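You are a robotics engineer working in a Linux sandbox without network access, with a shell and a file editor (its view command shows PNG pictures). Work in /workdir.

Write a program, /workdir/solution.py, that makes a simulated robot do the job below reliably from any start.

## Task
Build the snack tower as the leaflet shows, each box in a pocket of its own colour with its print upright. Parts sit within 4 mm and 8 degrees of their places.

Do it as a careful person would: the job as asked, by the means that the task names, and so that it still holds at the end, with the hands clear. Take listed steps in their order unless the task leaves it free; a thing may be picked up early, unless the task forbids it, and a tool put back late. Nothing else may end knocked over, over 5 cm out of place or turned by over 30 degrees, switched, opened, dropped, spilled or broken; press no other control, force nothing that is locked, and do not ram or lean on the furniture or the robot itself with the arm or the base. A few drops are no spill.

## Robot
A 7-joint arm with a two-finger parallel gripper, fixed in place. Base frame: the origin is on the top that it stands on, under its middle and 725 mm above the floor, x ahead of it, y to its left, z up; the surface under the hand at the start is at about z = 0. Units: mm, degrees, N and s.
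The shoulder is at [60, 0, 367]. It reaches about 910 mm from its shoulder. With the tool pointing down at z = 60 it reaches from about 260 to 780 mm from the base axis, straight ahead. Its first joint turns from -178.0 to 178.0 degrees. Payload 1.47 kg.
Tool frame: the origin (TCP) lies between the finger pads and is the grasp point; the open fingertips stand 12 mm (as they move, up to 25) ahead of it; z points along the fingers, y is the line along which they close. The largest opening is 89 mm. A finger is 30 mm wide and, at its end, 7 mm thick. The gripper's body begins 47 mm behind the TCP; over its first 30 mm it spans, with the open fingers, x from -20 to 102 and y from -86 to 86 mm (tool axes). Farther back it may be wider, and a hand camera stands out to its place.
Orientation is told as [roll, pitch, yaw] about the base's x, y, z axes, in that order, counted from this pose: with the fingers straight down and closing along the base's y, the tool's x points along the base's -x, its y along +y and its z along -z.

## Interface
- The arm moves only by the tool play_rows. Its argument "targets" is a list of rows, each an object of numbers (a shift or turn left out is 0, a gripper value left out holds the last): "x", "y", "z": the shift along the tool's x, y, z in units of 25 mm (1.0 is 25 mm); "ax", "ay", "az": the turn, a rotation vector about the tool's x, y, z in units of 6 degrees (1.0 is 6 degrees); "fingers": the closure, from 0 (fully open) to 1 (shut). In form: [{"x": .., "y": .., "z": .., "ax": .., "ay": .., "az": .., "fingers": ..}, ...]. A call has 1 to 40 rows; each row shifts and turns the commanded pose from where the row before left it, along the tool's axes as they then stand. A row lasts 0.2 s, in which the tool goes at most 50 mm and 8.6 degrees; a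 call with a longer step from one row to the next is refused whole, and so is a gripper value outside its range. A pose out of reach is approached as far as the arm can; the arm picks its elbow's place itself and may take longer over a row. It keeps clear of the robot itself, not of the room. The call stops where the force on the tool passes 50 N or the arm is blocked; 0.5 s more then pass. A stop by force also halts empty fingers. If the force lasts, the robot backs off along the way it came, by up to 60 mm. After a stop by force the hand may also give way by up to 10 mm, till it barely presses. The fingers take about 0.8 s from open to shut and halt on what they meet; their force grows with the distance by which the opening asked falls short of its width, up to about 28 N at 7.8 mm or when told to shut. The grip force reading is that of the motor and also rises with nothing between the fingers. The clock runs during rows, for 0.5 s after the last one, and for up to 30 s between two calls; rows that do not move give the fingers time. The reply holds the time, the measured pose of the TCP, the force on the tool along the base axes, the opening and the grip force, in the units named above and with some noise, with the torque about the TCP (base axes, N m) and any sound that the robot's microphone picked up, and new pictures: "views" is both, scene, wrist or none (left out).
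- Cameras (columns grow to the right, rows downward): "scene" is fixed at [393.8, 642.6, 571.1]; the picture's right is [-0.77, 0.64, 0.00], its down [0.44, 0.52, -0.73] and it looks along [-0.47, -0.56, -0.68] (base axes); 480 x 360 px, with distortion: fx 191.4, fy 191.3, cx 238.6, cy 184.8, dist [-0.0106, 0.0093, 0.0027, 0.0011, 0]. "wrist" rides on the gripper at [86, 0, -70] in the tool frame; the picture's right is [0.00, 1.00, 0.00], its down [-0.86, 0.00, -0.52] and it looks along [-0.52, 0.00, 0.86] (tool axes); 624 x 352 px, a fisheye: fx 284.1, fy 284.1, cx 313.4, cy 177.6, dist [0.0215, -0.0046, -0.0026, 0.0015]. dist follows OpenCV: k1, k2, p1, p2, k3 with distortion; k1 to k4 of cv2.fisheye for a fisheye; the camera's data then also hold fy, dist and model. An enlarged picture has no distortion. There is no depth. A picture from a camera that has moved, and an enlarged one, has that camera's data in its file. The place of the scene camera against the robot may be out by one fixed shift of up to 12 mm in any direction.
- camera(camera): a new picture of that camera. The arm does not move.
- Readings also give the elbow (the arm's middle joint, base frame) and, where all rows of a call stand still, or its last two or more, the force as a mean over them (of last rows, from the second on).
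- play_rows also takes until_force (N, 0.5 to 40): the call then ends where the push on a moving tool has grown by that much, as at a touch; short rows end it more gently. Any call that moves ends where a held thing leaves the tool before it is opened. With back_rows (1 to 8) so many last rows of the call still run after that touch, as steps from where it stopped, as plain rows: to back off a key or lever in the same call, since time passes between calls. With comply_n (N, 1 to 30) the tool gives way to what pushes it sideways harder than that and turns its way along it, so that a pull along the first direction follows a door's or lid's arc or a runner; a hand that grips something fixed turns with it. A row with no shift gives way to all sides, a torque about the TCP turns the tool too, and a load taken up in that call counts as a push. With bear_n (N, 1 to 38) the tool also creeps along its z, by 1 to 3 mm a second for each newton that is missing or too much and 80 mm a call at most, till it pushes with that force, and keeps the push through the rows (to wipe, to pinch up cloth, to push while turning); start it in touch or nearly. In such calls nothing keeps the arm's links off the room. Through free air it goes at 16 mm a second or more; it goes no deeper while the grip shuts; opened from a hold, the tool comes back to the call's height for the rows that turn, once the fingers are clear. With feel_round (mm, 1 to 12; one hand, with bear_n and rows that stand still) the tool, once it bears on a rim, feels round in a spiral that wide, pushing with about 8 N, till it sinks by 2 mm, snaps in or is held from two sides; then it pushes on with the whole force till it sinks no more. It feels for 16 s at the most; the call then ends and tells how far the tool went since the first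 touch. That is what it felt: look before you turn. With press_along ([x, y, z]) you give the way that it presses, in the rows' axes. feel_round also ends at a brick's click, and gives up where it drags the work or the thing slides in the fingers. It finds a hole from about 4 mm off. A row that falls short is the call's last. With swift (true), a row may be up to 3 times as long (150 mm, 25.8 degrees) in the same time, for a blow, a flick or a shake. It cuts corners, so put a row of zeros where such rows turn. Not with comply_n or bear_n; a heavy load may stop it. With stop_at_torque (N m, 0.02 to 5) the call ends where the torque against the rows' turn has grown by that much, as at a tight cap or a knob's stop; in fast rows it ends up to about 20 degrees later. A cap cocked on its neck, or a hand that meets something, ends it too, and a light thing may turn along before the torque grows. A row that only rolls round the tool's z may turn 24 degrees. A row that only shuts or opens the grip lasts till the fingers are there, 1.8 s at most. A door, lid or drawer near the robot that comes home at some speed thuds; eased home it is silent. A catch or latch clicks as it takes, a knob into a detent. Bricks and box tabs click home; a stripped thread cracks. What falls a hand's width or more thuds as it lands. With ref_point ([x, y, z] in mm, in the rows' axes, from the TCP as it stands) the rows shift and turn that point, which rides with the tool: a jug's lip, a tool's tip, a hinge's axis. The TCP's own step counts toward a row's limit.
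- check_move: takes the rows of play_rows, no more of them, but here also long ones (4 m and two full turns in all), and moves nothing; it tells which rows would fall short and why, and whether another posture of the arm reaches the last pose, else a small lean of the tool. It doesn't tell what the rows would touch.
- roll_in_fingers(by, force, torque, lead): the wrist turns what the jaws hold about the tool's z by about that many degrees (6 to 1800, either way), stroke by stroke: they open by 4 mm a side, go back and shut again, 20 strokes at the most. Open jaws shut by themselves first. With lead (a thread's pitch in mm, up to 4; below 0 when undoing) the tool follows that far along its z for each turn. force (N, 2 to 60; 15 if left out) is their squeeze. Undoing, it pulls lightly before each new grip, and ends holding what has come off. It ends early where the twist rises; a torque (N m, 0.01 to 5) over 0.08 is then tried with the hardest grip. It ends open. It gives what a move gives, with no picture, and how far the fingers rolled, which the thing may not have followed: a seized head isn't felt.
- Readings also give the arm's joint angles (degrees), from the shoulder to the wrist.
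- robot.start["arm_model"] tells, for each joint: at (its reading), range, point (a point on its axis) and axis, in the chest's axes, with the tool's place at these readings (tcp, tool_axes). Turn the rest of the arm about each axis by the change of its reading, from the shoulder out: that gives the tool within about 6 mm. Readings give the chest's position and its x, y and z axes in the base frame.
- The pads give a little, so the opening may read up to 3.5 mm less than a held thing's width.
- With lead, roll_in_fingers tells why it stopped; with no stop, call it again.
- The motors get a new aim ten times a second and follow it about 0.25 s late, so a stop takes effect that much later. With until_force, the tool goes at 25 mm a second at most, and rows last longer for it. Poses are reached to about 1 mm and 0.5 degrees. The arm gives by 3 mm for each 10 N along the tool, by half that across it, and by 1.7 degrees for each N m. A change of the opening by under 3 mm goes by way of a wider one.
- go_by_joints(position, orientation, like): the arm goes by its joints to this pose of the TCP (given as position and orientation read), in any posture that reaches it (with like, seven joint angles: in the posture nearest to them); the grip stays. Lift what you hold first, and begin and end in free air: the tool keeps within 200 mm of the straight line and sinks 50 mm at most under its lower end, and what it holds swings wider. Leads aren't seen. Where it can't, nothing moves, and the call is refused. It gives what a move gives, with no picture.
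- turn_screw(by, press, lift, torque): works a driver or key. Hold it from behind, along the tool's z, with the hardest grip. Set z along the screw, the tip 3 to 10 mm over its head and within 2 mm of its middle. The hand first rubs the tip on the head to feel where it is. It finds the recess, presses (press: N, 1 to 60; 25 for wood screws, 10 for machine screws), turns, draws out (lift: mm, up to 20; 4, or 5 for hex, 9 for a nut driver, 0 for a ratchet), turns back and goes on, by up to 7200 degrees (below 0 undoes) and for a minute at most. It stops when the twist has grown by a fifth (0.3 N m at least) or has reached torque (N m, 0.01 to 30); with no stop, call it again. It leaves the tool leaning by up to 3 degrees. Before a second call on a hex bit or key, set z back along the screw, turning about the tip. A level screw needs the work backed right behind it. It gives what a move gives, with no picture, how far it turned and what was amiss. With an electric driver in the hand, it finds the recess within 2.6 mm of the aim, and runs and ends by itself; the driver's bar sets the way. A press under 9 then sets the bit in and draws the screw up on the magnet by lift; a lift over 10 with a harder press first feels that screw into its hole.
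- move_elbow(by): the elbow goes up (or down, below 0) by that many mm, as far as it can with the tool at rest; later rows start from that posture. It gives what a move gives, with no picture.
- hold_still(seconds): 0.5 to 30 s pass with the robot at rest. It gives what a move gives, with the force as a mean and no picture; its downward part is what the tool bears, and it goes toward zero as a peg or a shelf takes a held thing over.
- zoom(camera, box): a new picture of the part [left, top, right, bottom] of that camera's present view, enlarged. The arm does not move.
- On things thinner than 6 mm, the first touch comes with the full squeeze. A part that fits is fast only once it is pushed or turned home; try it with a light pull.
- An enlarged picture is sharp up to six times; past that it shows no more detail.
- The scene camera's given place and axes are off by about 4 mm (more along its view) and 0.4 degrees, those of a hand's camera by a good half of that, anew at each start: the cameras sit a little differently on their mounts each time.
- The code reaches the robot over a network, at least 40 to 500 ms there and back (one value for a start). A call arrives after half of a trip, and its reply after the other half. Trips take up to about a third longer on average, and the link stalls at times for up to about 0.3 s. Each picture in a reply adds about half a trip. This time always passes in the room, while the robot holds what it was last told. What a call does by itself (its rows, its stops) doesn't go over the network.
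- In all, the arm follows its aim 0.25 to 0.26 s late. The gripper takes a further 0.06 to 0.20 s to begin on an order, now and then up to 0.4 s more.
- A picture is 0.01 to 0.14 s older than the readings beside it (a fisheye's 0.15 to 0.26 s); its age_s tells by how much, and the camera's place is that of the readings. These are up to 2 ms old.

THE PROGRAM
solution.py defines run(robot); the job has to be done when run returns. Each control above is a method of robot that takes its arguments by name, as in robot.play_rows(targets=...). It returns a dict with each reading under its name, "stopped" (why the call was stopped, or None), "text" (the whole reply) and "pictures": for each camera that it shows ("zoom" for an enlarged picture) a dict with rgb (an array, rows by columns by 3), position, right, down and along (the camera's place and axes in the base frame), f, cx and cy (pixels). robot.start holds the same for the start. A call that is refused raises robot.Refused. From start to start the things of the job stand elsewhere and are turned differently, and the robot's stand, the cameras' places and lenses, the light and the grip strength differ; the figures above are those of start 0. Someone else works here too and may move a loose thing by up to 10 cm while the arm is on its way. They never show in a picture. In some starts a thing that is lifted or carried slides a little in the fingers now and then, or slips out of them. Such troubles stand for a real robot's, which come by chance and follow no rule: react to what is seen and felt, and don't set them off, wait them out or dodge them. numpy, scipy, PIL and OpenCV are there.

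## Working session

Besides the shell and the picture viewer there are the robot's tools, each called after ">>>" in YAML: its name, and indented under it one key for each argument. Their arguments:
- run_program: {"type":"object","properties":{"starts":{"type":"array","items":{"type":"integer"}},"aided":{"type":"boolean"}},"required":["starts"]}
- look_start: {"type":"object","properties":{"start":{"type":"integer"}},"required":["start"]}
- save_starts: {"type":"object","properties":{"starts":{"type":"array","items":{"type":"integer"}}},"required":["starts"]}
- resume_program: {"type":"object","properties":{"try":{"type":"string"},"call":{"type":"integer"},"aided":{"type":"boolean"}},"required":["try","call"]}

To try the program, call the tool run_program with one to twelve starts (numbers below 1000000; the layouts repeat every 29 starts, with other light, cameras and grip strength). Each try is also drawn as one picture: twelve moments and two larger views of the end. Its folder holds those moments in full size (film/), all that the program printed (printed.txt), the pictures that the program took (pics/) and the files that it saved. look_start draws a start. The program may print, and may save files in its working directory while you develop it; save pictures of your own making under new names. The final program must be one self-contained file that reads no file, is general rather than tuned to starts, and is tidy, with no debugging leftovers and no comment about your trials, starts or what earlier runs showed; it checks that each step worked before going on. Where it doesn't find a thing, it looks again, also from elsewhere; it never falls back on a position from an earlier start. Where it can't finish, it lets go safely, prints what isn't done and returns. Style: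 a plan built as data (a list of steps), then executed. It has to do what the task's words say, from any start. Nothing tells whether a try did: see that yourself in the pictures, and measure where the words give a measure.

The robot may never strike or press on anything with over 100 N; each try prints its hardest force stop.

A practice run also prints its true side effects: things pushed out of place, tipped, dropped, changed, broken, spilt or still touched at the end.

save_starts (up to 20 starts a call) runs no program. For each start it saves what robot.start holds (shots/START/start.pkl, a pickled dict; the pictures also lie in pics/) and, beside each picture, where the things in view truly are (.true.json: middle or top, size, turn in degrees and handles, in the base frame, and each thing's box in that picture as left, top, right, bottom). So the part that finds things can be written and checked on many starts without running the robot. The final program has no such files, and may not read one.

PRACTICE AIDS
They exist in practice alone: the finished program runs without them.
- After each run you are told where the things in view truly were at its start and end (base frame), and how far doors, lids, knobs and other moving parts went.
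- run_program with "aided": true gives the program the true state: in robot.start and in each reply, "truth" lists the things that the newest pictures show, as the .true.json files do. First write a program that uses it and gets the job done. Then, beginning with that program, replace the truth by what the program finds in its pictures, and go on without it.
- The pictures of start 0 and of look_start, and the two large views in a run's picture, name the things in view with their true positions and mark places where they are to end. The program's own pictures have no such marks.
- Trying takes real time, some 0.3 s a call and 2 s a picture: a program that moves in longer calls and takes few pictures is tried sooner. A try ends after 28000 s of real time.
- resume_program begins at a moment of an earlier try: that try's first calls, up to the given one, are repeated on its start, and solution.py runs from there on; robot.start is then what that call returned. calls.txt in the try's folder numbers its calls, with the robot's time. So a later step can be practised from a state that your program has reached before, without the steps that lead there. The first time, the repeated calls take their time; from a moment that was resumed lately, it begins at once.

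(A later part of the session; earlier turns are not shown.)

```bash
cd /workdir && sed -n 1330,1750p solution.py
```

```text
        return [thing] + [rider for other in self.things if other.carrier is thing for rider in self.riders(other)]

    def move(self, thing, pose):
        change = pose @ inverse(thing.pose)
        for rider in self.riders(thing):
            rider.pose = change @ rider.pose

    def forget(self, thing):
        for rider in self.riders(thing):
            self.things.remove(rider)

    def whole(self, thing):
        """The kind that the thing makes up with all that sits in it."""
        solids = [solid for rider in self.riders(thing) for solid in placed(rider.solids, inverse(thing.pose))]
        if len(solids) == len(thing.kind.solids):
            return thing.kind
        return Kind(thing.kind.name, thing.kind.colour, solids, thing.kind.half + (0, 0, 30), 1, UPRIGHT)

    def follow_tower(self, views, prior=None):
        """Tracks the base with all that is on it; the post may also have come to lean in its socket, or stood up again."""
        base = self.all_of(BASE)[0]
        found = self.track(base, views, prior, least=0.75)
        if found is False:
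            for post in self.all_of(POST):
                if post.carrier and len(self.riders(post)) > 1:
                    self.track(post, views, trust((0.7, 0.7, 0.3), (4, 4, 2), lever=70 * UP), reach=9, least=0.7)
            found = self.track(base, views, prior)
        return found

    def find_again(self, thing, views):
        """Follows an upright thing that was moved a little, with all that sits in it."""
        search = Search(self.whole(thing), views, self.scenery(*self.riders(thing)))
        poses = [search.climb(guesses[0], np.array([6, 6, 0, 0, 0, 8]))
                 for guesses in search.guesses(shift(*thing.pose[:2, 3]), (160, 160), (0,), 1)]
        best = max((search.judge(pose @ turn("z", yaw), RESTING) for pose in poses for yaw in range(0, 360, 45)),
                   key=lambda sighting: sighting.share - apart(sighting.thing.pose, thing.pose)[1] / 900)
        if best.share > 0.45:
            self.move(thing, best.thing.pose)

    def risk(self, places):
        """A price for carrying a thing over each place: if it slips, it bounces the further the higher it was,
        and it is hard to get back from the table's edges, the leaflet, the robot's stand and the tower."""
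        below = places[:, None] * (1, 1, 0) + np.outer((5, 80), UP)
        traps = STAND + [thing.solids[thing.kind is LEAFLET] for thing in self.things if thing.kind in (LEAFLET, BASE)]
        gaps = np.minimum(clearance(traps, below, np.zeros(2), 400),
                          (TABLE_HALF - np.abs(carry(inverse(self.table), places)[:, :2])).min(1))
        height = np.maximum(places[:, 2], 0)
        return height / 100 + 6 * np.exp(-(np.maximum(gaps, 0) / (30 + 0.6 * height)) ** 2)

    def track(self, thing, views, prior=None, reach=5, least=0.55):
        """Brings the thing's pose up to date if the views show it near its place; None if they show too little of it."""
        if prior is None:
            prior = trust(1.5, 1.5) if thing.leans else trust((4, 4, 0.05), (0.05, 0.05, 5))
        trial = Thing(self.whole(thing), thing.pose)
        share, count = fit(trial, views, self.scenery(*self.riders(thing)), prior, reach)
        if count < 25:
            return None
        if share > least:
            self.move(thing, trial.pose)
        return share > least

    def is_gone(self, thing, view):
        """Whether the view plainly shows that the thing isn't where it was."""
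        pixel, depth = view.project(thing.middle)
        if depth < 0 or not view.shows(pixel, 20):
            return False
        search = Search(thing.kind, [view], self.scenery(thing))
        agreed, seen = search.score(thing.pose[None])
        if agreed[0] > -0.5 * seen[0] or seen[0] < search.least_area / 2:
            return False
        return fit(Thing(thing.kind, thing.pose), [view], self.scenery(thing), trust(2, 2), reach=4)[0] < 0.55

    def study(self, thing, view):
        """Works out from a close view and the earlier ones just how a loose thing lies; tells whether it is there."""
        if self.is_gone(thing, view):
            return False
        views = thing.views + [view]
        found = self.refined(Search(thing.kind, views, self.scenery(thing)), thing).thing
        thing.pose, thing.leans, thing.views = found.pose, found.leans, views
        return self.track(thing, [view]) is not False

    def print_side(self, thing):
        """Above zero if the brand, a pale band on both faces, is at the box's top end; near zero if that isn't seen."""
        half, total, weight = thing.kind.half, 0.0, 1.0
        for view, side in product(thing.views, (-1, 1)):
            band = lattice(np.linspace(-0.75, 0.75, 14), [side], np.linspace(0.62, 0.8, 5)) * half
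            points = carry(thing.pose, np.vstack([band, band * (1, 1, -1)]) + (0, 0, half[2]))
            pixels, depth = view.project(points)
            square_on = side * thing.pose[:3, 1] @ unit(view.eye - thing.middle)
            reach = cast(self.solids(thing) + view.hand + STAND, view.eye, unit(points - view.eye))[0]
            seen = (view.shows(pixels) & (depth > 0) & (reach > norm(points - view.eye))).reshape(2, -1).all(0)
            if square_on > 0.2 and seen.sum() > 20:
                rgb = view.colours(pixels.reshape(2, -1, 2))[:, seen] + 3
                paler = (rgb.min(-1) / rgb.max(-1)).mean(1) @ (1, -1)
                worth = square_on * seen.mean() * (view.f / depth.mean()) ** 2
                total, weight = total + worth * paler, weight + worth
        return total / weight


# ---------------------------------------------------------------- looking

PICTURE_LAG = 0.5      # pictures are older than the readings, so the arm rests this long (s) before each


def facing(eye, target, roll):
    """A camera's pose at the eye, looking at the target and rolled about that line."""
    along = unit(target - eye)
    right = unit(np.cross(along, (1.0, 0.01, 0.02)))
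    pose = shift(*eye)
    pose[:3, :3] = np.c_[right, np.cross(along, right), along]
    return pose @ turn("z", roll)


def way_up(bearing, slant):
    """The direction that leans from straight up by the slant, toward the bearing."""
    return (turn("z", bearing) @ turn("y", slant))[:3, 2]


class Eyes:
    """Takes pictures with the hand's camera, and brings it to where it sees well."""

    def __init__(self, arm):
        self.arm, self.lens = arm, Lens()
        self.fisheye = arm.robot.start["pictures"]["wrist"]

    def shoot(self, target=None, span=None):
        """An enlarged picture that reaches a span (mm) round the target; without one, a wide picture."""
        height, width = self.fisheye["rgb"].shape[:2]
        middle, half = np.array([self.fisheye["cx"], self.fisheye["cy"]]), 0.7 * self.fisheye["f"]
        if target is not None:
            local = carry(inverse(self.arm.pose @ MOUNT), target[None])[0]
            middle = middle + self.fisheye["f"] * np.arctan2(norm(local[:2]), local[2]) * unit(local[:2])
            half = min(half, max(24, self.fisheye["f"] * np.arctan(span / norm(local))))
        middle = np.clip(middle, 24, (width - 24, height - 24))
        box = np.r_[np.maximum(middle - half, 0), np.minimum(middle + half, (width, height))]
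        time.sleep(PICTURE_LAG)
        view = View(self.arm.robot.zoom(camera="wrist", box=box.tolist())["pictures"]["zoom"], self.lens)
        view.hand = placed(finger_solids(self.arm.width) + PALM[:1], view.reported @ inverse(MOUNT))
        return view

    def go_to_see(self, target, zones, distance, cost_of, screens=()):
        """Aims the camera at the target from the cheapest direction; cost_of prices the camera's z and x axes."""
        ways = [UP] + [way_up(bearing, slant) for slant in (18, 36, 54) for bearing in range(slant, slant + 360, 40)]
        ways = np.array(ways)[cast(screens, target, np.array(ways))[0] > distance]
        cameras = np.array([facing(target + way * distance * far, target, roll)
                            for way in ways for far in (1, 1.35) for roll in range(0, 360, 45)]).reshape(-1, 4, 4)
        cost = cost_of(cameras[:, :3, 2], cameras[:, :3, 0]) + norm(cameras[:, :3, 3] - target) / distance
        tools, solids = cameras @ inverse(MOUNT), sum(zones, [])
        roomy = np.flatnonzero(hand_gaps(solids, tools, self.arm.opening) > 25)
        order = roomy[np.argsort(cost[roomy])]
        for batch in np.array_split(order, len(order) // 60 + 1):
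            q, which = self.arm.chain.postures(tools[batch])
            total = cost[batch][which] + 0.4 * self.arm.chain.strain(q) + 0.15 * np.abs(q - self.arm.q).max(1, initial=0)
            clear = np.flatnonzero(self.arm.gaps(solids, q, self.arm.opening) > 25) if len(q) else []
            for k in sorted(clear, key=total.__getitem__)[:4]:
                try:
                    self.arm.travel(zones, q[k])
                    return True
                except Trouble:
                    continue
        return False


def looking(way, right=None):
    """A price for camera poses by how far their direction, and perhaps their roll, is from the one wanted."""
    def cost_of(ways, rights):
        cost = 4 * np.arccos((ways @ way).clip(-1, 1))
        return cost if right is None else cost + 1 - rights @ right
    return cost_of


FROM_ABOVE = looking(-UP)


# ---------------------------------------------------------------- planning how to take a thing and set it down

# The fingers close across this width, turned by any of the yaws about the frame's z. They aim at one of the
# heights and reach past it by one of the depths; band is the half width and the heights of what a pad can touch.
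# They may come askew by the skew, or turned about the upright; the thing then tips or turns as they close on it.
Grip = namedtuple("Grip", "width yaws heights depths band cost skew frame", defaults=[0, np.eye(4)])


def box_grips(kind):
    width, thickness, height = 2 * kind.half
    heights, depths = (height - 14, height - 22, height / 2, 10), (12, 6, 3, 0, -6)
    return [Grip(thickness, (0, 180), heights, depths, (width / 2, 0, height), 0, 14),
            Grip(width, (90, 270), heights, depths, (thickness / 2, 0, height), 1.0, 9),
            Grip(height, (0, 180), (-10, 0, 10), (6, 3, 0, -4), (thickness / 2, -width / 2, width / 2), 2.5, 7,
                 shift(z=height / 2) @ turn("x", 90) @ turn("y", 90))]


GRIPS = {**{kind: box_grips(kind) for kind in BOXES},
         POST: [Grip(42, range(0, 360, 15), (66,), (14, 4), (1, 21, 84), 0),
                Grip(42, range(0, 360, 30), (40,), (8,), (1, 21, 84), 0.5),
                Grip(18, range(0, 360, 90), (102,), (6,), (9, 84, 96), 14, 45)],
         TIER: [Grip(40, range(0, 360, 15), (44,), (13, 6), (1, 28, 58), 0)],
         FLOWER: [Grip(52, range(0, 360, 60), (66,), (16, 12, 8), (15, 63, 69), 0),
                  Grip(58, range(30, 360, 60), (66,), (14, 8), (1, 63, 69), 1.5),
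                  Grip(58, range(30, 360, 60), (60, 54), (8, 4), (1, 63, 69), 3),
                  Grip(5.8, range(0, 360, 20), (28, 20, 12), (6, 3), (1, 0, 44), 5, 10)]}

# The tool's poses in the thing's frame: entries before the fingers close, poses after.
Grasps = namedtuple("Grasps", "entries openings poses widths costs")
Move = namedtuple("Move", "cost entry opening grasp width goal to_take to_set")     # the last two: postures in free air

TIGHT, ROOMY = 2.0, 20.0       # the least gap beside a thing, and in free air


def grasps_from(kind, grip, rows, opening, upright=UP):
    """Grasps by rows of yaw, tilt, height and depth and, for the way in, skew, spin about the upright and shift aside."""
    yaw, tilt, height, depth, skew, spin, aside = rows.T
    tip = finger_tip(grip.width)
    poses = screws(UP, yaw, height) @ screws(LEFT, tilt) @ DOWN @ screws(UP, mm=depth - tip)
    band = lattice(steps(-grip.band[0], grip.band[0], 2), steps(*grip.band[1:], 2))
    across = np.cross(poses[:, :3, 1], UP)
    touched = (band[:, :1] * across[:, None] + band[:, 1:] * UP - poses[:, None, :3, 3]) @ poses[:, :3, :3]
    touching = (np.abs(touched[..., 0]) < 15) & (touched[..., 2] < tip) & (touched[..., 2] > tip - 38)
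    share = touching.sum(1) / (min(grip.band[0] + 1, 15) * min((grip.band[2] - grip.band[1]) / 2 + 1, 19))
    poses = grip.frame @ poses
    costs = grip.cost + 0.4 * (1 / np.clip(share, 0.01, 1) - 1) + np.abs(skew) / 4 + np.abs(spin) / 10 + np.abs(aside) / 4
    if kind is FLOWER:      # the camera should see the stem past the petals
        aslant = np.degrees(np.arccos(unit((poses @ MOUNT)[:, :3, 3])[:, 2]))
        costs += 4 * np.clip((38 - aslant) / 16, 0, 1) ** 2
    pivots = poses @ screws(UP, mm=(touched[..., 2] * touching).sum(1) / np.maximum(touching.sum(1), 1))
    entries = pivots @ screws(AHEAD, skew) @ screws(LEFT, mm=aside) @ inverse(pivots) @ poses
    entries[:, :3, 3] -= pivots[:, :3, 3]
    entries = screws(upright, spin) @ entries
    entries[:, :3, 3] += pivots[:, :3, 3]
    centres, radii = hand_spheres(opening)
    fits = (share > 0.12) & (clearance(kind.solids, carry(entries, centres[radii > 1]), radii[radii > 1]) > 2.5)
    return Grasps(entries, np.full(len(rows), opening), poses, np.full(len(rows), grip.width), np.where(fits, costs, np.inf))


def gathered(sets):
    """The possible ones of several sets of grasps."""
    grasps = Grasps(*map(np.concatenate, zip(*sets)))
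    return Grasps(*(field[np.isfinite(grasps.costs)] for field in grasps))


@lru_cache(maxsize=None)
def square_grasps(kind):
    return gathered(grasps_from(kind, grip, lattice(grip.yaws, range(-180, 180, 15), grip.heights, grip.depths, [0], [0], [0]), gape(grip.width))
                    for grip in GRIPS[kind])


def askew_grips(kind):
    return [grip for grip in GRIPS[kind] if grip.skew]


def awkward_grasps(thing, solids, chain, random, brood=20):
    """Grasps that come askew or off centre: for each way of coming, the one bred to leave the most room."""
    upright, sets = np.eye(3)[np.abs(thing.pose[2, :3]).argmax()], []
    for grip, wider in product(askew_grips(thing.kind), (0, 8)):
        opening = gape(grip.width + wider)
        low, high = np.array([(grip.band[1] - 8, -16, -grip.skew, -32, -6), (grip.band[2] + 8, 14, grip.skew, 32, 6)])
        rows = lattice(grip.yaws, np.arange(-180, 180, 12) + random.uniform(0, 12), grip.heights[:1], [0], [0], [0], [0])
        rows = rows[np.isfinite(lean_cost(thing.pose @ grasps_from(thing.kind, grip, rows, opening).entries))]
        for spread in 0.35 * 0.83 ** np.arange(12):
            young = np.repeat(rows[:, None], brood, 1)
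            young[:, 1:, 2:] = np.clip(young[:, 1:, 2:] + random.normal(0, spread, (len(rows), brood - 1, 5)) * (high - low), low, high)
            grasps = grasps_from(thing.kind, grip, young.reshape(-1, 7), opening, upright)
            costs, possible = grasps.costs, np.isfinite(grasps.costs)
            entries = thing.pose @ grasps.entries[possible]
            costs[possible] += (1.5 * np.maximum(7 - hand_gaps(solids, entries, opening), 0)
                                + np.maximum(chain.stretch(entries) - chain.LONGEST + 8, 0))
            rows = young[np.arange(len(rows)), costs.reshape(-1, brood).argmin(1)]
        sets.append(grasps_from(thing.kind, grip, rows, opening, upright))
    return gathered(grasps._replace(costs=grasps.costs + 1) for grasps in sets)


def hidden_share(kind, goal, grasp, solids):
    """How much of a thing that is held just over its goal the solids hide from the hand's camera."""
    pose = shift(z=25) @ goal
    eye, points = (pose @ grasp @ MOUNT)[:3, 3], carry(pose, hull_of(kind))
    return (cast(solids, eye, unit(points - eye))[0] < norm(points - eye)).mean()


def lean_cost(poses):
    """A price for how far the tool leans from pointing down; it may not point up."""
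    lean = 180 - tilt_of(poses)
    return np.where(lean < 96, (lean / 55) ** 2, np.inf)


def gap_cost(gaps, least, ample):
    return np.where(gaps > least, 2 * np.clip((ample - gaps) / (ample - least), 0, 1) ** 2, np.inf)


class Planner:
    def __init__(self, arm, world):
        self.arm, self.world = arm, world

    def reach(self, poses, openings, solids, widely):
        """For each pose of the open hand, what it costs to get there and the best posture for it."""
        costs, postures = np.full(len(poses), np.inf), np.zeros((len(poses), 7))
        hand = costs.copy()
        for opening in set(openings):
            same = np.flatnonzero((openings == opening) & np.isfinite(lean_cost(poses)))
            hand[same] = gap_cost(hand_gaps(solids, poses[same], opening), TIGHT, 9)
        possible = np.flatnonzero(np.isfinite(hand))
        if len(possible):
            q, which = self.arm.chain.postures(poses[possible], widely)
            if len(q):
                total = hand[possible[which]] + self.arm.chain.strain(q) + gap_cost(self.arm.link_gaps(solids, q), 8, 35)
                order = np.argsort(-total)
                costs[possible[which[order]]], postures[possible[which[order]]] = total[order], q[order]
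        return costs, postures

    def way_out(self, q, direction, least, solids, opening, load=None, left=()):
        """The posture in which a straight way from q first comes into free air, at least so far off; else None.

        load: points of what the hand holds; left: the solids of what stands between its open fingers at first.
        """
        distances = np.arange(0, least + 130, 10)
        poses = np.array([shift(*direction * d) for d in distances]) @ self.arm.chain.forward(q[None])[0][0]
        path, reached = self.arm.chain.solve(poses, np.tile(q, (len(poses), 1)))
        gaps = self.arm.gaps(solids, path, opening)
        smooth = np.abs(np.diff(path, axis=0, prepend=path[:1])).max(1) < 0.15
        passable = np.logical_and.accumulate(reached & smooth & (gaps > TIGHT - 0.5))
        if left:
            gaps = np.minimum(gaps, hand_gaps(left, poses, opening))
        if load is not None:
            loaded = self.arm.gaps(solids, path, opening, load)
            passable &= np.logical_and.accumulate(loaded > min(loaded[0], 0) - 2.5)
            gaps = np.minimum(gaps, loaded)
        ends = np.flatnonzero(passable & (distances >= least))
        if not len(ends) or gaps[ends].max() < ROOMY / 2:
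            return None
        return path[ends[np.minimum(gaps[ends], ROOMY).argmax()]]

    def way_off(self, q, solids, width, load, aslant=True):
        """The posture in free air that a held thing is lifted to: straight up or, failing that, aslant; else None."""
        directions = [UP] + [way_up(bearing, slant) for slant in (20, 55) for bearing in range(0, 360, 60)] * aslant
        least = 100 if self.world.lacks_parts() and not aslant else 30      # a missing part might stand in the way
        ends = (self.way_out(q, direction, least, solids, width, load) for direction in directions)
        return next((end for end in ends if end is not None), None)

    def ways(self, q, kind, grasp, width, solids, opening, aslant):
        """From the posture that holds the thing: free air for the empty hand, straight back, and with the thing."""
        pose = self.arm.chain.forward(q[None])[0][0]
        own = placed(kind.solids, pose @ inverse(grasp))
        back = self.way_out(q, -pose[:3, 2], 50, solids, opening, left=own)
        up = None if back is None else self.way_off(q, solids, width, carry(inverse(grasp), hull_of(kind)), aslant)
        return None if up is None else (back, up)

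    def cheapest(self, thing, grasps, goals, takes=None, widely=False):
        """The best move of the thing to one of the goals (poses with prices), or None; takes: postures for the grasps."""
        solids = self.world.obstacles(thing)
        poses = np.array([pose for pose, _ in goals])[:, None] @ grasps.poses
        prices = np.array([price for _, price in goals])[:, None] + grasps.costs + 1.5 * lean_cost(poses)
        order = np.argsort(prices, None)[:min(np.isfinite(prices).sum(), 2400)]
        best, leaving = None, {}
        for first in range(0, len(order), 200):
            at, by = np.unravel_index(order[first:first + 200], prices.shape)
            if best and prices[at[0], by[0]] > best.cost - 0.3:
                break
            costs, postures = self.reach(poses[at, by], gape(grasps.widths[by]), solids, widely)
            costs += prices[at, by] + (0 if takes is None else 0.3 * norm((postures - takes[by])[:, 1:6]))
            for k in np.argsort(costs)[:12]:
                if costs[k] >= (best.cost if best else np.inf):
                    break
                details = thing.kind, grasps.poses[by[k]], grasps.widths[by[k]], solids
                if by[k] not in leaving:
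                    leaving[by[k]] = (None, None) if takes is None else self.ways(takes[by[k]], *details, grasps.openings[by[k]], widely)
                cost = costs[k] + 8 * hidden_share(thing.kind, goals[at[k]][0], details[1], solids) ** 2
                arriving = leaving[by[k]] and not (best and cost >= best.cost) and self.ways(postures[k], *details, gape(details[2]), False)
                if arriving:
                    best = Move(cost, *(field[by[k]] for field in grasps[:4]), goals[at[k]][0], leaving[by[k]][0], arriving[1])
        return best

    def transfer(self, thing, choices, spurned=()):
        """The best way to take the thing and set it on a goal; the choices, lists of goals, are tried in turn.

        Grasps like the spurned ones cost more.
        """
        solids = self.world.obstacles(thing)

        @lru_cache(maxsize=None)
        def taking(widely, askew):
            grasps = awkward_grasps(thing, solids, self.arm.chain, self.arm.random) if askew else square_grasps(thing.kind)
            costs, postures = self.reach(thing.pose @ grasps.entries, grasps.openings, solids, widely)
            costs += lean_cost(thing.pose @ grasps.entries) + sum(3.0 * within(grasps.entries, other, 12, 20) for other in spurned)
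            return grasps._replace(costs=grasps.costs + costs), postures

        efforts = [(1.5, False, False), (3, True, False)] + [(8, True, True)] * bool(askew_grips(thing.kind))
        best = None
        for goals, (excess, widely, askew) in product(filter(None, choices), efforts):
            if not best or best.cost > min(price for _, price in goals) + excess:
                priced, postures = taking(widely, askew)
                move = self.cheapest(thing, priced, goals, postures, widely)
                best = min(filter(None, (best, move)), key=lambda m: m.cost, default=None)
        return best

    def spots(self, thing, near, count=6):
        """Free places on the table, within easy reach."""
        points = carry(self.world.table, lattice(*(steps(70 - h, h - 70, 35) for h in TABLE_HALF), [0]))
        solids = self.world.solids(thing) + STAND
        room = np.min([clearance(solids, points[:, None] + z * UP, np.zeros(1), 200) for z in (5, 40, 80)], 0)
        room -= thing.kind.half[0]
        out = norm(points - (60, 0, 0))
        costs = gap_cost(room, 20, 90) + ((out - 480) / 200) ** 2 + norm(points - near) / 600
        chosen = []
        while len(chosen) < count and np.isfinite(costs.min()):
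            chosen.append((points[costs.argmin()], costs.min()))
            costs[norm(points - chosen[-1][0]) < 110] = np.inf
        return [(point, cost - chosen[0][1]) for point, cost in chosen]

    def asides(self, thing):
        """Goals on free places: standing, and dearer, lying with the top toward the robot, which makes it easy to stand up."""
        standing, lying = [], []
        for point, cost in self.spots(thing, thing.middle):
            standing += [(shift(*point) @ turn("z", yaw), cost + (12 if thing.kind is FLOWER else 5)) for yaw in range(0, 360, 30)]
            for rest, aside in product(thing.kind.rests[1:], (-40, 0, 40)):
                for pose in twins(thing.kind, resting(thing.kind, rest)):
                    heading = np.degrees(np.arctan2(-point[1], 60 - point[0]) - np.arctan2(pose[1, 2], pose[0, 2]))
                    if tilt_of(pose) < 120:
                        lying.append((shift(*point) @ turn("z", heading + aside) @ pose, cost + 14))
        return [standing, lying]


# ---------------------------------------------------------------- the job
```

```bash
cd /workdir && cat src/p9_build.py | sed -n 1,280p
```

```text
# ---------------------------------------------------------------- the job

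# seats: where the parts go, in the frame of their carrier; depth: how far they slide in.
Step = namedtuple("Step", "text kind carrier seats depth")

PLAN = [
    Step("centre post into the base", POST, BASE, [shift(z=BASE_FLOOR)], 18),
    Step("red boxes into the red pockets", RED_BOX, BASE, [at @ shift(z=BASE_FLOOR) for at in BASE_POCKETS[0::2]], 22),
    Step("blue boxes into the blue pockets", BLUE_BOX, BASE, [at @ shift(z=BASE_FLOOR) for at in BASE_POCKETS[1::2]], 22),
    Step("upper tier onto the post", TIER, POST, [shift(z=SHOULDER)], 16),
    Step("green boxes into the green pockets", GREEN_BOX, TIER, [at @ shift(z=TIER_FLOOR) for at in TIER_POCKETS], 16),
    Step("flower into the tier's hub", FLOWER, TIER, [shift(z=STEM_SEAT)], 58 - STEM_SEAT),
]

SURVEY = [(-130, 480), (170, 480), (130, 160), (130, -160), (170, -480), (-130, -480), (-150, -130)]     # table's frame
SQUEEZE = 12.0         # the fingers are told to close this much further than a thing is wide
SHUT = 1.2             # fingers that stand closer than this hold nothing
PROBES = [point for point in lattice(*[steps(-2.4, 2.4, 1.2)] * 2) if 0 < norm(point) < 3]     # round a seat's middle
MISHAPS = 10           # in one step, before it is given up


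class Builder:
    def __init__(self, robot):
        self.arm = Arm(robot)
        self.eyes = Eyes(self.arm)
        self.world = self.planner = self.base = None
        self.held = None          # the thing in the fingers,
        self.hold = None          # its pose in the tool's frame,
        self.held_width = None    # and its width there
        self.taken_at = None      # the tool's pose when it took that thing
        self.spurned = []         # grasps that have come to nothing since a part last went in

    # ------------------------------------------------------------ keeping the picture of the table true

    def airspace(self):
        """The zones that the arm keeps clear of on its way: what is known, and all the room that missing things might take."""
        zones, missing = [self.world.obstacles(self.held)], self.world.missing()
        if missing:
            zones.append([block(HAND, *2 * TABLE_HALF, 0, 290 if LEAFLET in missing else 112, self.world.table)])
        return zones

    def view_of(self, target, distance, cost_of=FROM_ABOVE, span=None, through=()):
        """A list with one picture of the target, or none if the camera can't get there."""
        screens = self.world.solids(*through) + STAND + COLUMN if through else STAND + COLUMN
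        if not self.eyes.go_to_see(target, self.airspace(), distance, cost_of, screens):
            return []
        return [self.eyes.shoot(target, span) if span else self.eyes.shoot()]

    def find_the_table(self):
        self.arm.fingers(OPEN)
        self.arm.line(shift(z=max(0, 390 - self.arm.pose[2, 3])) @ self.arm.pose)
        unknown = [block(HAND, 4000, 4000, -100, 290), cylinder(HAND, 3000, 0, 1500, shift(60), bore=900)]
        views, table = [], None
        for bearings, out, slant in (((-75, -15, 45, 100), 400, 0), ((-110, -60, -10, 40, 90), 700, 36)):
            for bearing in sorted(bearings, key=lambda b: -b * np.sign(self.arm.q[0])):
                if self.eyes.go_to_see((shift(60) @ turn("z", bearing) @ shift(out))[:3, 3], [unknown], 540, looking(-way_up(bearing, -slant))):
                    views.append(self.eyes.shoot())
            table, lead = find_table(views) if views else (None, 0)
            if lead > 0.12:
                break
        if table is None:
            raise Trouble("the table can't be seen")
        self.world = World(table)
        self.planner = Planner(self.arm, self.world)
        self.eyes.lens.gains = white_balance(views, self.world.table)
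        return views

    def survey(self, bearing=None):
        """Pictures of the whole table, from above or leaning toward a bearing."""
        price = FROM_ABOVE if bearing is None else looking(-way_up(bearing, 30))
        return [view for x, y in SURVEY for view in self.view_of((self.world.table @ shift(x, y))[:3, 3], 480, price)]

    def calibrate(self, views):
        """Finds how the camera sits on the hand, from views all round the base."""
        base, close = self.base, []
        for bearing, slant, roll in ((0, 0, 0), (90, 36, 90), (180, 45, 180), (270, 36, 270)):
            price = looking(-way_up(yaw_of(self.world.table) + bearing, slant), turn("z", roll)[:3, 0])
            close += self.view_of(base.middle, 290, price, 130)
        for reach in (8, 4, 2):
            fit(base, views + close, self.world.scenery(base), reach=reach, lens=self.eyes.lens)
        leaflet = self.world.all_of(LEAFLET)[0]
        fit(leaflet, views + close, self.world.scenery(leaflet), reach=10)
        return close

    def get_to_know_the_table(self):
        views = self.find_the_table()
        for bearing in (None, 0, 180):
            views += self.survey(bearing)
            for kind in (LEAFLET, BASE):
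                if kind in self.world.missing():
                    self.world.discover(kind, views)
            if not {LEAFLET, BASE} & set(self.world.missing()):
                self.base = self.world.all_of(BASE)[0]
                self.world.discover_all(views + self.calibrate(views))
                if self.world.missing():
                    self.world.discover_all(views[-len(SURVEY):] + self.survey(yaw_of(self.world.table) + 180))
                return
        raise Trouble("the base or the leaflet can't be found")

    def views_round(self, target, distance, slant, span=None):
        """Pictures of the target from three sides, which differ from one time to the next."""
        first = yaw_of(self.world.table) + 180 + self.arm.random.uniform(-25, 25)
        self.arm.fingers(OPEN)
        return [view for bearing in (-110, 0, 110)
                for view in self.view_of(target, distance, looking(-way_up(first + bearing, slant)), span)]

    def tower_views(self):
        return self.views_round(self.base.middle + 70 * UP, 340, 50, 160)

    def take_stock(self, views, **where):
        """Follows the tower, drops what the views show to be gone, and looks for all that is missing."""
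        world = self.world
        if not views:
            raise Trouble("the camera can't get to where it would see")
        if world.follow_tower(views) is False:
            views = views + self.tower_views()
            if world.follow_tower(views) is False:
                world.find_again(self.base, views)
        for thing in [thing for step in PLAN[::-1] for thing in world.all_of(step.kind)]:
            if sum(world.is_gone(thing, view) for view in views) >= min(2, len(views)):
                world.forget(thing)
        for heights in ((4,), (4, 35, 95)):
            for step in PLAN:
                self.find_seated(step, views)
            world.discover_all(views, heights=heights, **where)

    def find_seated(self, step, views):
        """Notes missing parts that turn out to sit in the step's seats."""
        for seat in self.free_seats(step):
            if step.kind in self.world.missing():
                search = Search(step.kind, views, self.world.scenery())
                sighting = max((search.judge(seat @ turn("z", yaw), trust(2, 3)) for yaw in (0, 30)[:1 + (step.kind is FLOWER)]),
                               key=lambda s: s.share)
                if sighting.share > 0.68 and sighting.purity > -0.6 and self.sits(sighting.thing, seat):
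                    self.note_seated(sighting.thing, seat, self.world.all_of(step.carrier)[0])
                    self.world.things.append(sighting.thing)

    def search_from(self, point):
        """Looks for missing parts round a point, then on the tower, then all over the table."""
        point = point * (1, 1, 0)
        views = self.views_round(point, 400, 30)
        self.take_stock(views, frame=shift(*point), half=(260, 260))
        if self.world.lacks_parts():
            self.take_stock(views + self.tower_views())
        if self.world.lacks_parts():
            self.take_stock(self.survey())

    def search_everywhere(self, kind):
        """Looks over the table, each time from elsewhere, till a missing thing of this kind is found."""
        self.arm.fingers(OPEN)
        views, before = [], len(self.world.all_of(kind))
        for bearing in (None, 0, 120, 240):
            views = views[-len(SURVEY):] + self.survey(bearing)
            self.take_stock(views)
            if len(self.world.all_of(kind)) > before or kind not in self.world.missing():
                return
        raise Trouble(f"a {kind.name} can't be found")

    def lost(self, thing, why):
        place = thing.middle
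        self.world.forget(thing)
        return Missing(f"the {thing.kind.name} {why}", place)

    def confirm(self, thing, view):
        """Brings the thing's pose up to date, if the view shows it."""
        found = self.world.track(thing, [view])
        if found is False or (found is None and self.world.is_gone(thing, view)):
            raise self.lost(thing, "isn't where it was")

    def examine(self, thing):
        """Looks closely at a loose thing, to know just how it lies and which end is up."""
        last_way = None
        for _ in range(3):
            def price(ways, _):
                cost = 1.5 * np.arccos(-ways[:, 2])
                if thing.kind in BOXES:
                    cost += 8 * np.maximum(0.55 - np.abs(ways @ thing.pose[:3, 1]), 0)
                return cost if last_way is None else cost + 12 * np.maximum(ways @ last_way - 0.8, 0)
            views = self.view_of(thing.middle, 240, price, thing.kind.half.max() + 45, through=[thing])
            if not views:
                break
            if not self.world.study(thing, views[0]):
                raise self.lost(thing, "isn't where it was")
            side = self.world.print_side(thing) if thing.kind in BOXES else 1
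            if side < 0:
                thing.pose = end_for_end(thing.kind, thing.pose)
            if abs(side) > 0.06 and (last_way is not None or tilt_of(thing.pose) < 1):
                return
            last_way = views[0].pose[:3, 2]

    # ------------------------------------------------------------ seats

    def free_seats(self, step):
        taken = [thing.pose[:3, 3] for thing in self.world.all_of(step.kind) if thing.carrier]
        seats = [carrier.pose @ seat for carrier in self.world.all_of(step.carrier) for seat in step.seats
                 if carrier.carrier or carrier.kind is BASE]
        return [seat for seat in seats if all(norm(seat[:3, 3] - place) > 15 for place in taken)]

    @staticmethod
    def sits(thing, seat):
        centre = shift(z=thing.kind.half[2])
        twin = nearest_twin(thing.kind, seat, thing.pose)
        if thing.kind is FLOWER:
            return norm(thing.middle - (seat @ centre)[:3, 3]) < 4 and tilt_of(thing.pose) < 7
        return within(thing.pose @ centre, twin @ centre, 3.5, 7)

    @staticmethod
    def note_seated(thing, seat, carrier):
        """The thing stands level in its seat, a little toward where it was seen."""
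        aside = (thing.middle - seat[:3, 3])[:2] / 2
        thing.pose, thing.carrier, thing.leans = shift(*aside) @ nearest_twin(thing.kind, seat, thing.pose), carrier, False

    def seat_goals(self, step, thing):
        """The free seats that no stray thing lies across."""
        strays = [solid for other in self.world.things if other is not thing and not other.carrier
                  and other.kind is not BASE for solid in other.solids]
        seats = [seat for seat in self.free_seats(step)
                 if clearance(strays, carry(seat, hull_of(step.kind))[None], np.zeros(1))[0] > 1]
        return [(twin, 0) for seat in seats for twin in twins(step.kind, seat)]

    # ------------------------------------------------------------ handling

    def go(self, goal, why, **options):
        self.arm.line(goal, **options)
        if self.arm.reply["stopped"] or not within(self.arm.pose, goal, 8, 4):
            raise Trouble(f"{why}: {self.arm.reply['stopped'] or 'the arm fell short'}")

    def take(self, thing, move):
        arm, planned = self.arm, thing.pose @ move.entry
        arm.fingers(move.opening)
        arm.travel(self.airspace(), move.to_take)
        self.confirm(thing, self.eyes.shoot())
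        goal, away = thing.pose @ move.entry, arm.aim
        if not within(goal, planned, 5, 10) or hand_gaps(self.world.obstacles(thing), goal[None], arm.opening)[0] < TIGHT / 2:
            thing.views = []
            raise Trouble(f"the {thing.kind.name} has shifted")
        arm.settle(goal @ shift(z=-apart(goal, arm.pose)[0]))
        if not arm.line(goal @ inverse(arm.pose) @ arm.aim, pitch=5, until_force=5):
            arm.line(away)
            raise self.lost(thing, "was touched too early")
        arm.settle(goal)
        arm.fingers(move.width - SQUEEZE)
        if not max(move.width - 6, SHUT) < arm.width < move.width + 4:
            arm.fingers(max(gape(arm.width), move.opening))
            arm.line(away)
            raise self.lost(thing, "wasn't gripped well")
        self.held, self.hold, self.held_width = thing, inverse(arm.pose) @ goal @ inverse(move.grasp), move.width
        self.taken_at, arm.opening, thing.views, thing.carrier = arm.pose, move.width, [], None
        self.lift()

    def load(self):
        return carry(self.hold, hull_of(self.held.kind))

    def lift(self):
        up = self.planner.way_off(self.arm.q, self.world.obstacles(self.held), self.held_width, self.load())
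        rise = 40 * UP if up is None else self.arm.chain.forward(up[None])[0][0, :3, 3] - self.arm.pose[:3, 3]
        self.go(shift(*rise) @ self.arm.aim, "lifting", pitch=15)
        self.check_grip()

    def carry_to(self, posture):
        self.arm.travel(self.airspace(), posture, self.load(), self.world.risk)

    def check_grip(self):
        """Notes where the held thing is now, or that it has left the fingers."""
        thing = self.held
        thing.pose = self.arm.pose @ self.hold
        if self.arm.width < max(self.held_width - SQUEEZE + 2, SHUT):
            self.held = None
            raise self.lost(thing, "slipped out")

    def measure_hold(self, view):
        """Finds how the thing lies in the fingers: about as it did, slid down, or swung round in them."""
        self.check_grip()
        thing, scenery = self.held, self.world.scenery(self.held)

        def match(pose, prior):
            trial = Thing(thing.kind, pose)
            share, count = fit(trial, [view], scenery, prior, reach=5)
            return share, share * count / (count + 8), trial.pose
```

```bash
cd /workdir && cat src/p9_build.py | sed -n 280,520p
```

```text
        def best(first, others, lead):
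            better = [other for other in others if min(other[0] - first[0], other[1] - first[1]) > lead]
            return max(better, key=lambda found: found[1] - 0.01 * sum(apart(found[2], thing.pose)), default=first)

        ups = np.array([UP, self.arm.pose[:3, :3] @ self.taken_at[2, :3]])     # it may have slid against either
        spread = np.linalg.inv(trust((1.2, 0.7, 1.2), (1.5, 1.2 + 2 * norm(ups[0] - ups[1]), 2), self.arm.pose))
        firmly, loosely = np.linalg.inv(spread + block_diag(8 * ups.T @ ups, 0, 0, 0)), trust((4, 0.7, 4), (3, 6, 3), self.arm.pose)
        found = best(match(thing.pose, firmly), [match(shift(*-mm * up) @ thing.pose, firmly)
                                                 for up in ups[:1 + (ups[0] @ ups[1] < 0.95)] for mm in range(7, 43, 7)], 0.04)
        if found[0] < 0.75:
            swung = [shift(z=-slide) @ self.arm.pose @ shift(z=10) @ turn("y", swing) @ turn("x", tip) @ shift(z=-10) @ self.hold
                     for slide, swing, tip in product((0, 8, 16), (0, -12, 12, -24, 24), (0, -9, 9))]
            found = best(found, [match(pose, loosely) for pose in swung], 0.2)
        if found[0] < 0.35:
            raise Trouble(f"the {thing.kind.name} can't be made out in the fingers")
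        thing.pose, self.hold = found[2], inverse(self.arm.pose) @ found[2]

    def carrier_pose(self, step, view):
        """Follows the tower as a whole, and returns just where the view shows the step's carrier."""
        carrier = self.world.all_of(step.carrier)[0]
        found = self.world.follow_tower([view], trust((2, 2, 0.05), (0.05, 0.05, 2)))
        trial = Thing(carrier.kind, carrier.pose)
        share, count = fit(trial, [view], self.world.scenery(carrier), trust((0.8, 0.8, 0.05), (0.05, 0.05, 0.7)), reach=2.5)
        if (found is False and share < 0.7) or (share < 0.3 and count > 40):
            raise Trouble("the tower isn't as it was")
        return trial.pose

    def hold_over(self, goal_in, height):
        """Brings the held thing over its goal, which goal_in finds in a view; returns the tool's pose that would set it there."""
        for _ in range(3):
            view = self.eyes.shoot()
            self.measure_hold(view)
            tool = goal_in(view) @ inverse(self.hold)
            if hand_gaps(self.world.obstacles(self.held), tool[None], self.held_width + SPARE / 2)[0] < -1:
                raise Trouble("the hand has no room, as the part lies in it")
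            rise = self.arm.pose[2, 3] - tool[2, 3]
            level = shift(z=max(rise, height)) @ tool
            settled = rise < height + 12 and within(level, self.arm.pose, 3, 2.5)
            for pose in (level, shift(z=height + 6) @ tool) if rise > height + 12 else (shift(z=height) @ tool,):
                self.go(pose, "lining up", pitch=10, until_force=5)
            if settled:
                break
        self.arm.settle(shift(z=height) @ tool)
        return tool

    def lower(self, tool, force=3):
        """Lowers the held thing gently till it touches; returns how far short of that pose of the tool it stopped."""
        self.arm.line(shift(z=tool[2, 3] - self.arm.pose[2, 3] - 22) @ self.arm.aim, pitch=2, until_force=force)
        self.check_grip()
        return self.arm.pose[2, 3] - tool[2, 3]

    def push_home(self, tool, depth, probes):
        """Lowers the held thing into a seat of this depth; tells whether it is down.

        Where it meets the rim, it is raised and tried a little aside, first toward where the rim pushes it.
        """
        axes = (tool @ self.hold)[:3, :2]
        untried, aside = [axes @ point for point in PROBES], np.zeros(3)
        short = self.lower(tool)
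        for _ in range(probes):
            if short <= depth - 7:
                break
            lead = aside / 2 + np.clip(self.arm.reply["force"], -1.5, 1.5) * (1, 1, 0)
            aside = untried.pop(np.argmin(norm(untried - lead)))
            over = shift(*aside + (short + 3) * UP) @ tool
            self.go(shift(z=3) @ self.arm.aim, "raising")
            self.arm.line(over)
            self.arm.settle(over)
            short = self.lower(tool)
        if 1.5 < short <= depth - 7:
            short = self.lower(tool, 10)
        return short < 6

    def let_go(self):
        arm, thing = self.arm, self.held
        thing.pose, self.held = arm.pose @ self.hold, None
        arm.fingers(gape(self.held_width))
        back = self.planner.way_out(arm.q, -arm.pose[:3, 2], 50, self.world.obstacles(thing), arm.opening, left=thing.solids)
        distance = 60 if back is None else apart(arm.chain.forward(back[None])[0][0], arm.pose)[0]
        self.go(arm.aim @ shift(z=-distance), "drawing back", pitch=12)

    def insert(self, step, goal):
        """Puts the held thing into its seat, and looks whether it sits there."""
        thing, carrier = self.held, self.world.all_of(step.carrier)[0]
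        seat = inverse(carrier.pose) @ goal
        for probes in (5, 10, len(PROBES)):
            tool = self.hold_over(lambda view: self.carrier_pose(step, view) @ seat, step.depth + 5)
            if self.push_home(tool, step.depth, probes):
                break
            self.go(shift(z=step.depth + 10 + tool[2, 3] - self.arm.pose[2, 3]) @ self.arm.aim, "backing out", pitch=10)
        else:
            raise Trouble(f"the {thing.kind.name} doesn't go in")
        self.let_go()
        self.note_seated(thing, carrier.pose @ seat, carrier)
        view = self.eyes.shoot()
        goal = self.carrier_pose(step, view) @ seat
        if self.world.track(thing, [view], trust((1.5, 1.5, 1), 2)) is False or not self.sits(thing, goal):
            raise self.lost(thing, "doesn't seem to sit right")
        self.note_seated(thing, carrier.pose @ seat, carrier)

    def set_down(self, goal):
        thing = self.held
        self.lower(self.hold_over(lambda view: goal, 8))
        self.let_go()
        thing.pose, thing.leans = self.world.laid_down(thing), False

    def put_away(self):
        """Frees the hand: sets what it holds on a free place, or else lowers it where it is."""
        thing = self.held
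        try:
            self.lift()
            grasp = Grasps(*[inverse(self.hold)[None], np.array([self.held_width])] * 2, np.zeros(1))
            goals = sum(self.planner.asides(thing), [])
            move = self.planner.cheapest(thing, grasp, goals, widely=True) if goals else None
            if move:
                self.carry_to(move.to_set)
                self.set_down(move.goal)
        except Missing:
            raise
        except Trouble as trouble:
            print(f"  {trouble}")
        if self.held:
            self.check_grip()
            self.arm.line(shift(z=-lowest(thing.solids) - 3) @ self.arm.aim, pitch=4, until_force=3)
            self.let_go()
            raise self.lost(thing, "had to be let go")

    # ------------------------------------------------------------ the steps

    def next_part(self, step):
        """A stray thing that lies on the tower, else the step's loose part that is easiest to get at.

        If that part has failed more than once, a neighbour that may be in its way comes first.
        """
        loose = [thing for thing in self.world.things if thing.kind in GRIPS and not thing.carrier]

        def neighbour(thing):
            gaps = [(clearance(other.solids, thing.middle[None, None], np.zeros(1), 100)[0], other) for other in loose if other is not thing]
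            return min(gaps, key=lambda pair: pair[0], default=(100, None))

        on_tower = [thing for thing in loose if norm((thing.middle - self.base.middle)[:2]) < 95]
        parts = on_tower or [thing for thing in loose if thing.kind is step.kind]
        part = min(parts, key=lambda thing: (thing.failures, tilt_of(thing.pose) > 20, -neighbour(thing)[0]), default=None)
        if part and part.failures > 1:
            gap, other = neighbour(part)
            if gap < 80 and other.failures < part.failures - 1:
                return other
        return part

    def move(self, thing, step=None):
        """Puts the thing into a seat of the step if that can be done, else where it is better placed."""
        thing.failures += 1
        self.examine(thing)
        seats = self.seat_goals(step, thing) if step else []
        move = self.planner.transfer(thing, [seats] + self.planner.asides(thing), self.spurned)
        if move is None:
            raise Trouble(f"the {thing.kind.name} can't be taken")
        self.spurned.append(move.entry)
        self.take(thing, move)
        self.carry_to(move.to_set)
        if any(move.goal is seat for seat, _ in seats):
            self.insert(step, move.goal)
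            self.spurned = []
        else:
            self.set_down(move.goal)
            thing.failures = 0
            self.spurned.pop()

    def advance(self, step):
        """Gets one move further with the step."""
        thing = self.next_part(step)
        if thing is None:
            return self.search_everywhere(step.kind)
        self.move(thing, step if thing.kind is step.kind else None)
        if not self.unfinished():
            self.look_over_tower()

    def attempt(self, action, *details):
        """Does the action; after trouble, gets the hand free and the picture of the table true again."""
        try:
            action(*details)
        except (Trouble, self.arm.robot.Refused) as trouble:
            self.recover(trouble)

    def recover(self, trouble):
        for _ in range(3):
            print(f"  {trouble}")
            try:
                if self.held:
                    self.put_away()
                if isinstance(trouble, Missing):
                    self.search_from(trouble.place)
                else:
                    self.look_over_tower()
                return
            except Trouble as further:
                trouble = further

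    def look_over_tower(self):
        """Parts that have left their seats count as loose again."""
        self.take_stock(self.tower_views())

    def unfinished(self):
        return [step for step in PLAN if sum(bool(thing.carrier) for thing in self.world.all_of(step.kind)) < len(step.seats)]

    def build(self):
        """Works on the first unfinished step till none is left or one has failed too often."""
        turns_left = {step.text: 2 * len(step.seats) + MISHAPS for step in PLAN}
        while self.unfinished():
            step = self.unfinished()[0]
            turns_left[step.text] -= 1
            if turns_left[step.text] < 0:
                return
            self.attempt(self.advance, step)


class Missing(Trouble):
    """A thing isn't where it should be."""

    def __init__(self, text, place):
        super().__init__(text)
        self.place = place


def run(robot):
    builder = Builder(robot)
    try:
        builder.get_to_know_the_table()
    except Trouble as trouble:
        print(f"Nothing is built: {trouble}.")
        return
    builder.build()
    for step in PLAN:
        print(("NOT DONE: " if any(step is left for left in builder.unfinished()) else "done: ") + step.text)
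```

```bash
cd /workdir && for d in runs/01[6-9]_* runs/020_*; do n=$(grep -c "NOT DONE" $d/printed.txt); t=$(tail -1 $d/calls.txt | cut -c1-60); echo "$d notdone=$n | $t"; done; ls runs/020_start81
```

```text
runs/016_start30 notdone=0 | 587 966.4 s zoom
runs/016_start31 notdone=0 | 556 895.7 s zoom
runs/016_start33 notdone=0 | 741 1233.5 s zoom
runs/016_start34 notdone=0 | 575 1032.2 s zoom
runs/016_start35 notdone=0 | 704 1268.0 s zoom
runs/016_start36 notdone=2 | 887 1629.6 s zoom
runs/016_start37 notdone=0 | 488 764.6 s zoom
runs/016_start40 notdone=0 | 927 1497.5 s zoom
runs/016_start41 notdone=4 | 873 1777.8 s play_rows
runs/016_start45 notdone=0 | 599 1014.5 s zoom
runs/016_start46 notdone=0 | 777 1218.4 s zoom
runs/016_start48 notdone=0 | 625 1062.0 s zoom
runs/017_start55 notdone=0 | 617 1314.7 s zoom
runs/017_start56 notdone=0 | 713 1232.8 s zoom
runs/017_start57 notdone=0 | 672 1300.4 s zoom
runs/017_start58 notdone=0 | 505 848.4 s zoom
runs/017_start59 notdone=0 | 1039 1620.3 s zoom
runs/017_start60 notdone=1 | 717 1327.5 s zoom
runs/017_start61 notdone=0 | 676 1183.0 s zoom
runs/017_start62 notdone=0 | 510 894.6 s zoom
runs/017_start63 notdone=0 | 561 990.7 s zoom
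runs/017_start64 notdone=0 | 625 1140.4 s zoom
runs/017_start65 notdone=0 | 588 1023.7 s zoom
runs/017_start66 notdone=6 | 212 540.0 s zoom
runs/018_start1 notdone=0 | 167 355.9 s zoom
runs/018_start12 notdone=1 | 440 666.3 s zoom
runs/018_start17 notdone=0 | 266 445.4 s zoom
runs/018_start21 notdone=0 | 459 715.6 s zoom
runs/018_start4 notdone=1 | 373 641.9 s zoom
runs/018_start8 notdone=0 | 188 343.4 s zoom
runs/019_start67 notdone=0 | 750 1176.5 s zoom
runs/019_start68 notdone=0 | 564 1033.7 s zoom
runs/019_start69 notdone=0 | 597 1204.8 s zoom
runs/019_start70 notdone=0 | 665 1194.8 s zoom
runs/019_start71 notdone=0 | 635 1027.5 s zoom
runs/019_start72 notdone=0 | 533 930.6 s zoom
runs/019_start73 notdone=0 | 585 1059.7 s zoom
runs/019_start74 notdone=0 | 580 983.2 s zoom
runs/019_start75 notdone=0 | 596 1194.7 s zoom
runs/019_start76 notdone=0 | 625 999.6 s zoom
runs/019_start77 notdone=0 | 807 1429.5 s zoom
runs/019_start78 notdone=0 | 544 907.2 s zoom
runs/020_start79 notdone=0 | 619 1171.2 s zoom
runs/020_start80 notdone=0 | 521 993.4 s zoom
runs/020_start81 notdone=1 | 1305 3991.8 s zoom
runs/020_start82 notdone=0 | 527 1045.1 s zoom
runs/020_start83 notdone=0 | 564 910.4 s zoom
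runs/020_start84 notdone=0 | 546 930.4 s zoom
runs/020_start85 notdone=0 | 564 910.2 s zoom
runs/020_start86 notdone=0 | 547 883.4 s zoom
runs/020_start87 notdone=0 | 731 1064.7 s zoom
runs/020_start88 notdone=0 | 601 1022.5 s zoom
runs/020_start89 notdone=0 | 562 853.6 s zoom
runs/020_start90 notdone=0 | 605 1158.9 s zoom
calls.txt
film
film.png
pics
printed.txt
solution.py
```

```bash
cd /workdir && for d in runs/020_*; do echo "== $d"; grep -v "^done" $d/printed.txt | uniq -c | head -20; done
```

```text
== runs/020_start79
      1   the centre post slipped out
      1   the held thing left the tool; the commanded pose is now the measured one
      1   lifting: stopped in row 1: the held thing left the tool; the commanded pose is now the measured one
      1   the red wafer box slipped out
      1   the arm fell short
      1   lifting: the arm fell short
      1   the red wafer box had to be let go
== runs/020_start80
      1   the blue wafer box wasn't gripped well
== runs/020_start81
      1   the flower topper wasn't gripped well
     11   a flower topper can't be found
      1 NOT DONE: flower into the tier's hub
== runs/020_start82
== runs/020_start83
== runs/020_start84
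      1   the blue wafer box was touched too early
== runs/020_start85
== runs/020_start86
== runs/020_start87
      1   the red wafer box doesn't go in
== runs/020_start88
      1   the held thing left the tool; the commanded pose is now the measured one
      1   the blue wafer box slipped out
      1   the held thing left the tool; the commanded pose is now the measured one
      1   the upper tier slipped out
      1   the flower topper isn't where it was
== runs/020_start89
      1   the green mint box wasn't gripped well
== runs/020_start90
      1   the held thing left the tool; the commanded pose is now the measured one
      1   lifting: stopped in row 1: the held thing left the tool; the commanded pose is now the measured one
      1   the red wafer box slipped out
      1   the held thing left the tool; the commanded pose is now the measured one
      1   lifting: the arm fell short
      1   the red wafer box slipped out
```

```bash
cd /workdir && cat dev/seq.py | head -60; python3 dev/seq.py 020_start79 | head -80; cat dev/bloomtest.py
```

```text
# usage: seq.py run -> compact call sequence; seq.py run k k k -> montage of the k-th zooms
import sys,glob,cv2,numpy as np
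d=glob.glob(f'/workdir/runs/*{sys.argv[1]}')[-1]
F=sorted(glob.glob(d+'/pics/*_zoom.png'),key=lambda f:int(f.split('/')[-1].split('_')[0]))
if len(sys.argv)==2:
    s='';k=0
    for l in open(d+'/calls.txt'):
        n=l.split()[-1]
        if n=='zoom': s+=f'{k} '; k+=1
        else: s+={'play_rows':'.','go_by_joints':'J'}.get(n,'?')
    print(s)
else:
    ks=[]
    for a in sys.argv[2:]:
        x=list(map(int,a.split('-'))); ks+=range(x[0],x[-1]+1)
    cols=3 if len(ks)<=6 else 4; s=480 if cols==3 else 380
    M=np.zeros((-(-len(ks)//cols)*s,cols*s,3),np.uint8)
    for j,k in enumerate(ks):
        im=cv2.resize(cv2.imread(F[k]),(s,s),interpolation=cv2.INTER_AREA); cv2.putText(im,str(k),(4,20),0,.7,(0,255,255),2)
        M[j//cols*s:j//cols*s+s,j%cols*s:j%cols*s+s]=im
    cv2.imwrite('/tmp/m.png',M)
..J0 JJ1 JJ2 J3 J4 J5 J6 J7 J8 J9 J10 J11 J12 J13 J14 J15 J16 .JJ17 ........JJ18 J19 J20 J21 J22 .JJ23 .......JJJJ24 ..25 .......J26 J27 .JJ28 .........JJJJJ29 ..30 .......31 J32 .J33 .........JJJ34 ..35 .......36 JJ37 .J38 .........J..J39 J40 J41 J42 J43 .J44 ........JJJJ45 ..46 ............47 J48 .J49 .........JJ50 ..51 .......52 J53 J54 .JJ55 .......J.....J56 J57 J58 J59 J60 .J61 .........JJJJJJ62 ..63 .......64 JJJJ65 .J66 .........JJ67 ..68 ...........69 JJ70 .J71 ....JJJ72 ..73 ....74 J75 .J76 .........JJJ77 ..78 ...........79 J80 J81 .JJ82 .........JJJ83 ..84 .....JJ85 .J86 .........JJJJ87 ..88 .....89 JJ90 .J91 ......JJJ92 ..93 ......94 JJ95 .J96 .......JJJJ97 ..98 ....99 J100 .J101 .........JJ102 ..103 .......104 J105 .J106 .......JJJ107 ..108 .......109 JJ110 .J111 .......JJJJ112 ..113 .......114 J115 .J116 .........JJ117 ..118 .......119 .J120 JJ121 J122 


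# ======== development only: grip the standing flower again and again
def _bloom(s):
    arm, W, R = s.arm, s.world, np.random.default_rng(int(abs(s.arm.q[0]) * 1e4))
    if not W.all_of(FLOWER): return s.search_everywhere(FLOWER)
    th = W.all_of(FLOWER)[0]; s.examine(th)
    if tilt_of(th.pose) > 20: return s.move(th)
    m = s.planner.transfer(th, [[(th.pose, 0)]])
    if m is None or m.width != 52: return s.move(th)
    arm.fingers(66); arm.travel(s.airspace(), m.to_take); s.confirm(th, s.eyes.shoot())
    yaw0 = np.round(np.degrees(np.arctan2(m.grasp[1, 1], m.grasp[0, 1])) - 90); away = arm.aim
    sign = np.sign((turn('z', -yaw0) @ m.grasp)[0, 2]) or 1
    def pose(lean, depth): return th.pose @ shift(z=66) @ turn('z', yaw0) @ turn('y', -sign * lean) @ DOWN @ shift(z=depth - finger_tip(52))
    _log('planned', _r(apart(pose(15, 8), th.pose @ m.grasp)), _err(th))
    arm.line(th.pose @ m.grasp, pitch=5, until_force=5)
    solids = W.obstacles(th); first = 1
    for block_ in range(12):
        lean, depth = R.choice([15, 30]), R.choice([8, 8, 12, 16])
        g = pose(lean, depth); q, ok = arm.chain.solve(g[None], arm.q[None])
        if not ok[0] or arm.gaps(solids, q, 66)[0] < 6: continue
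        arm.line(g, pitch=5); arm.settle(g); aim = arm.aim
        for k in range(6):
            if time.time() - _S['t0'] > 2300: return
            d = R.normal(0, (0.9, 0.6, 0.9)).clip(-2, 2); yw = R.normal(0, 0.7); var = R.choice(list('AABC'))
            c = (th.pose @ shift(z=66))[:3, 3]
            arm.line(shift(*c) @ turn('z', yw) @ shift(*-c) @ aim @ shift(*d))
            ws, txt = [], ''
            for o in {'A': [40], 'B': [55.5, 48.5, 40], 'C': [47]}[var]:
                arm.fingers(o); ws.append(arm.width); txt += arm.reply['text']
            good = 49 < arm.width < 56
            _log('GRIP', var, lean, depth, 'first' if first else 'again', _r(d), _r(yw), ws, 'F', _r(arm.reply['force']), arm.reply['gripper_force'], 'thud' if 'thud' in txt else '', 'ok' if good else 'BAD')
            first = 0
            arm.fingers(66)
            if not good:
                s.go(arm.aim @ shift(z=-60), 'back'); _S['was'] = th.middle
                raise s.lost(th, 'is gone')
    s.go(arm.aim @ shift(z=-60), 'back')
def _build(s):
    for _ in range(40):
        if time.time() - _S['t0'] > 2300: return
        s.attempt(_bloom, s)
        F = s.world.all_of(FLOWER)
        if _S.get('was') is not None: _log('FLEW', _r(F[0].middle - _S['was'], 0) if F else 'lost'); _S['was'] = None
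        if not F: _S['lost'] = _S.get('lost', 0) + 1
        if _S.get('lost', 0) > 1: return
Builder.build = _build
```

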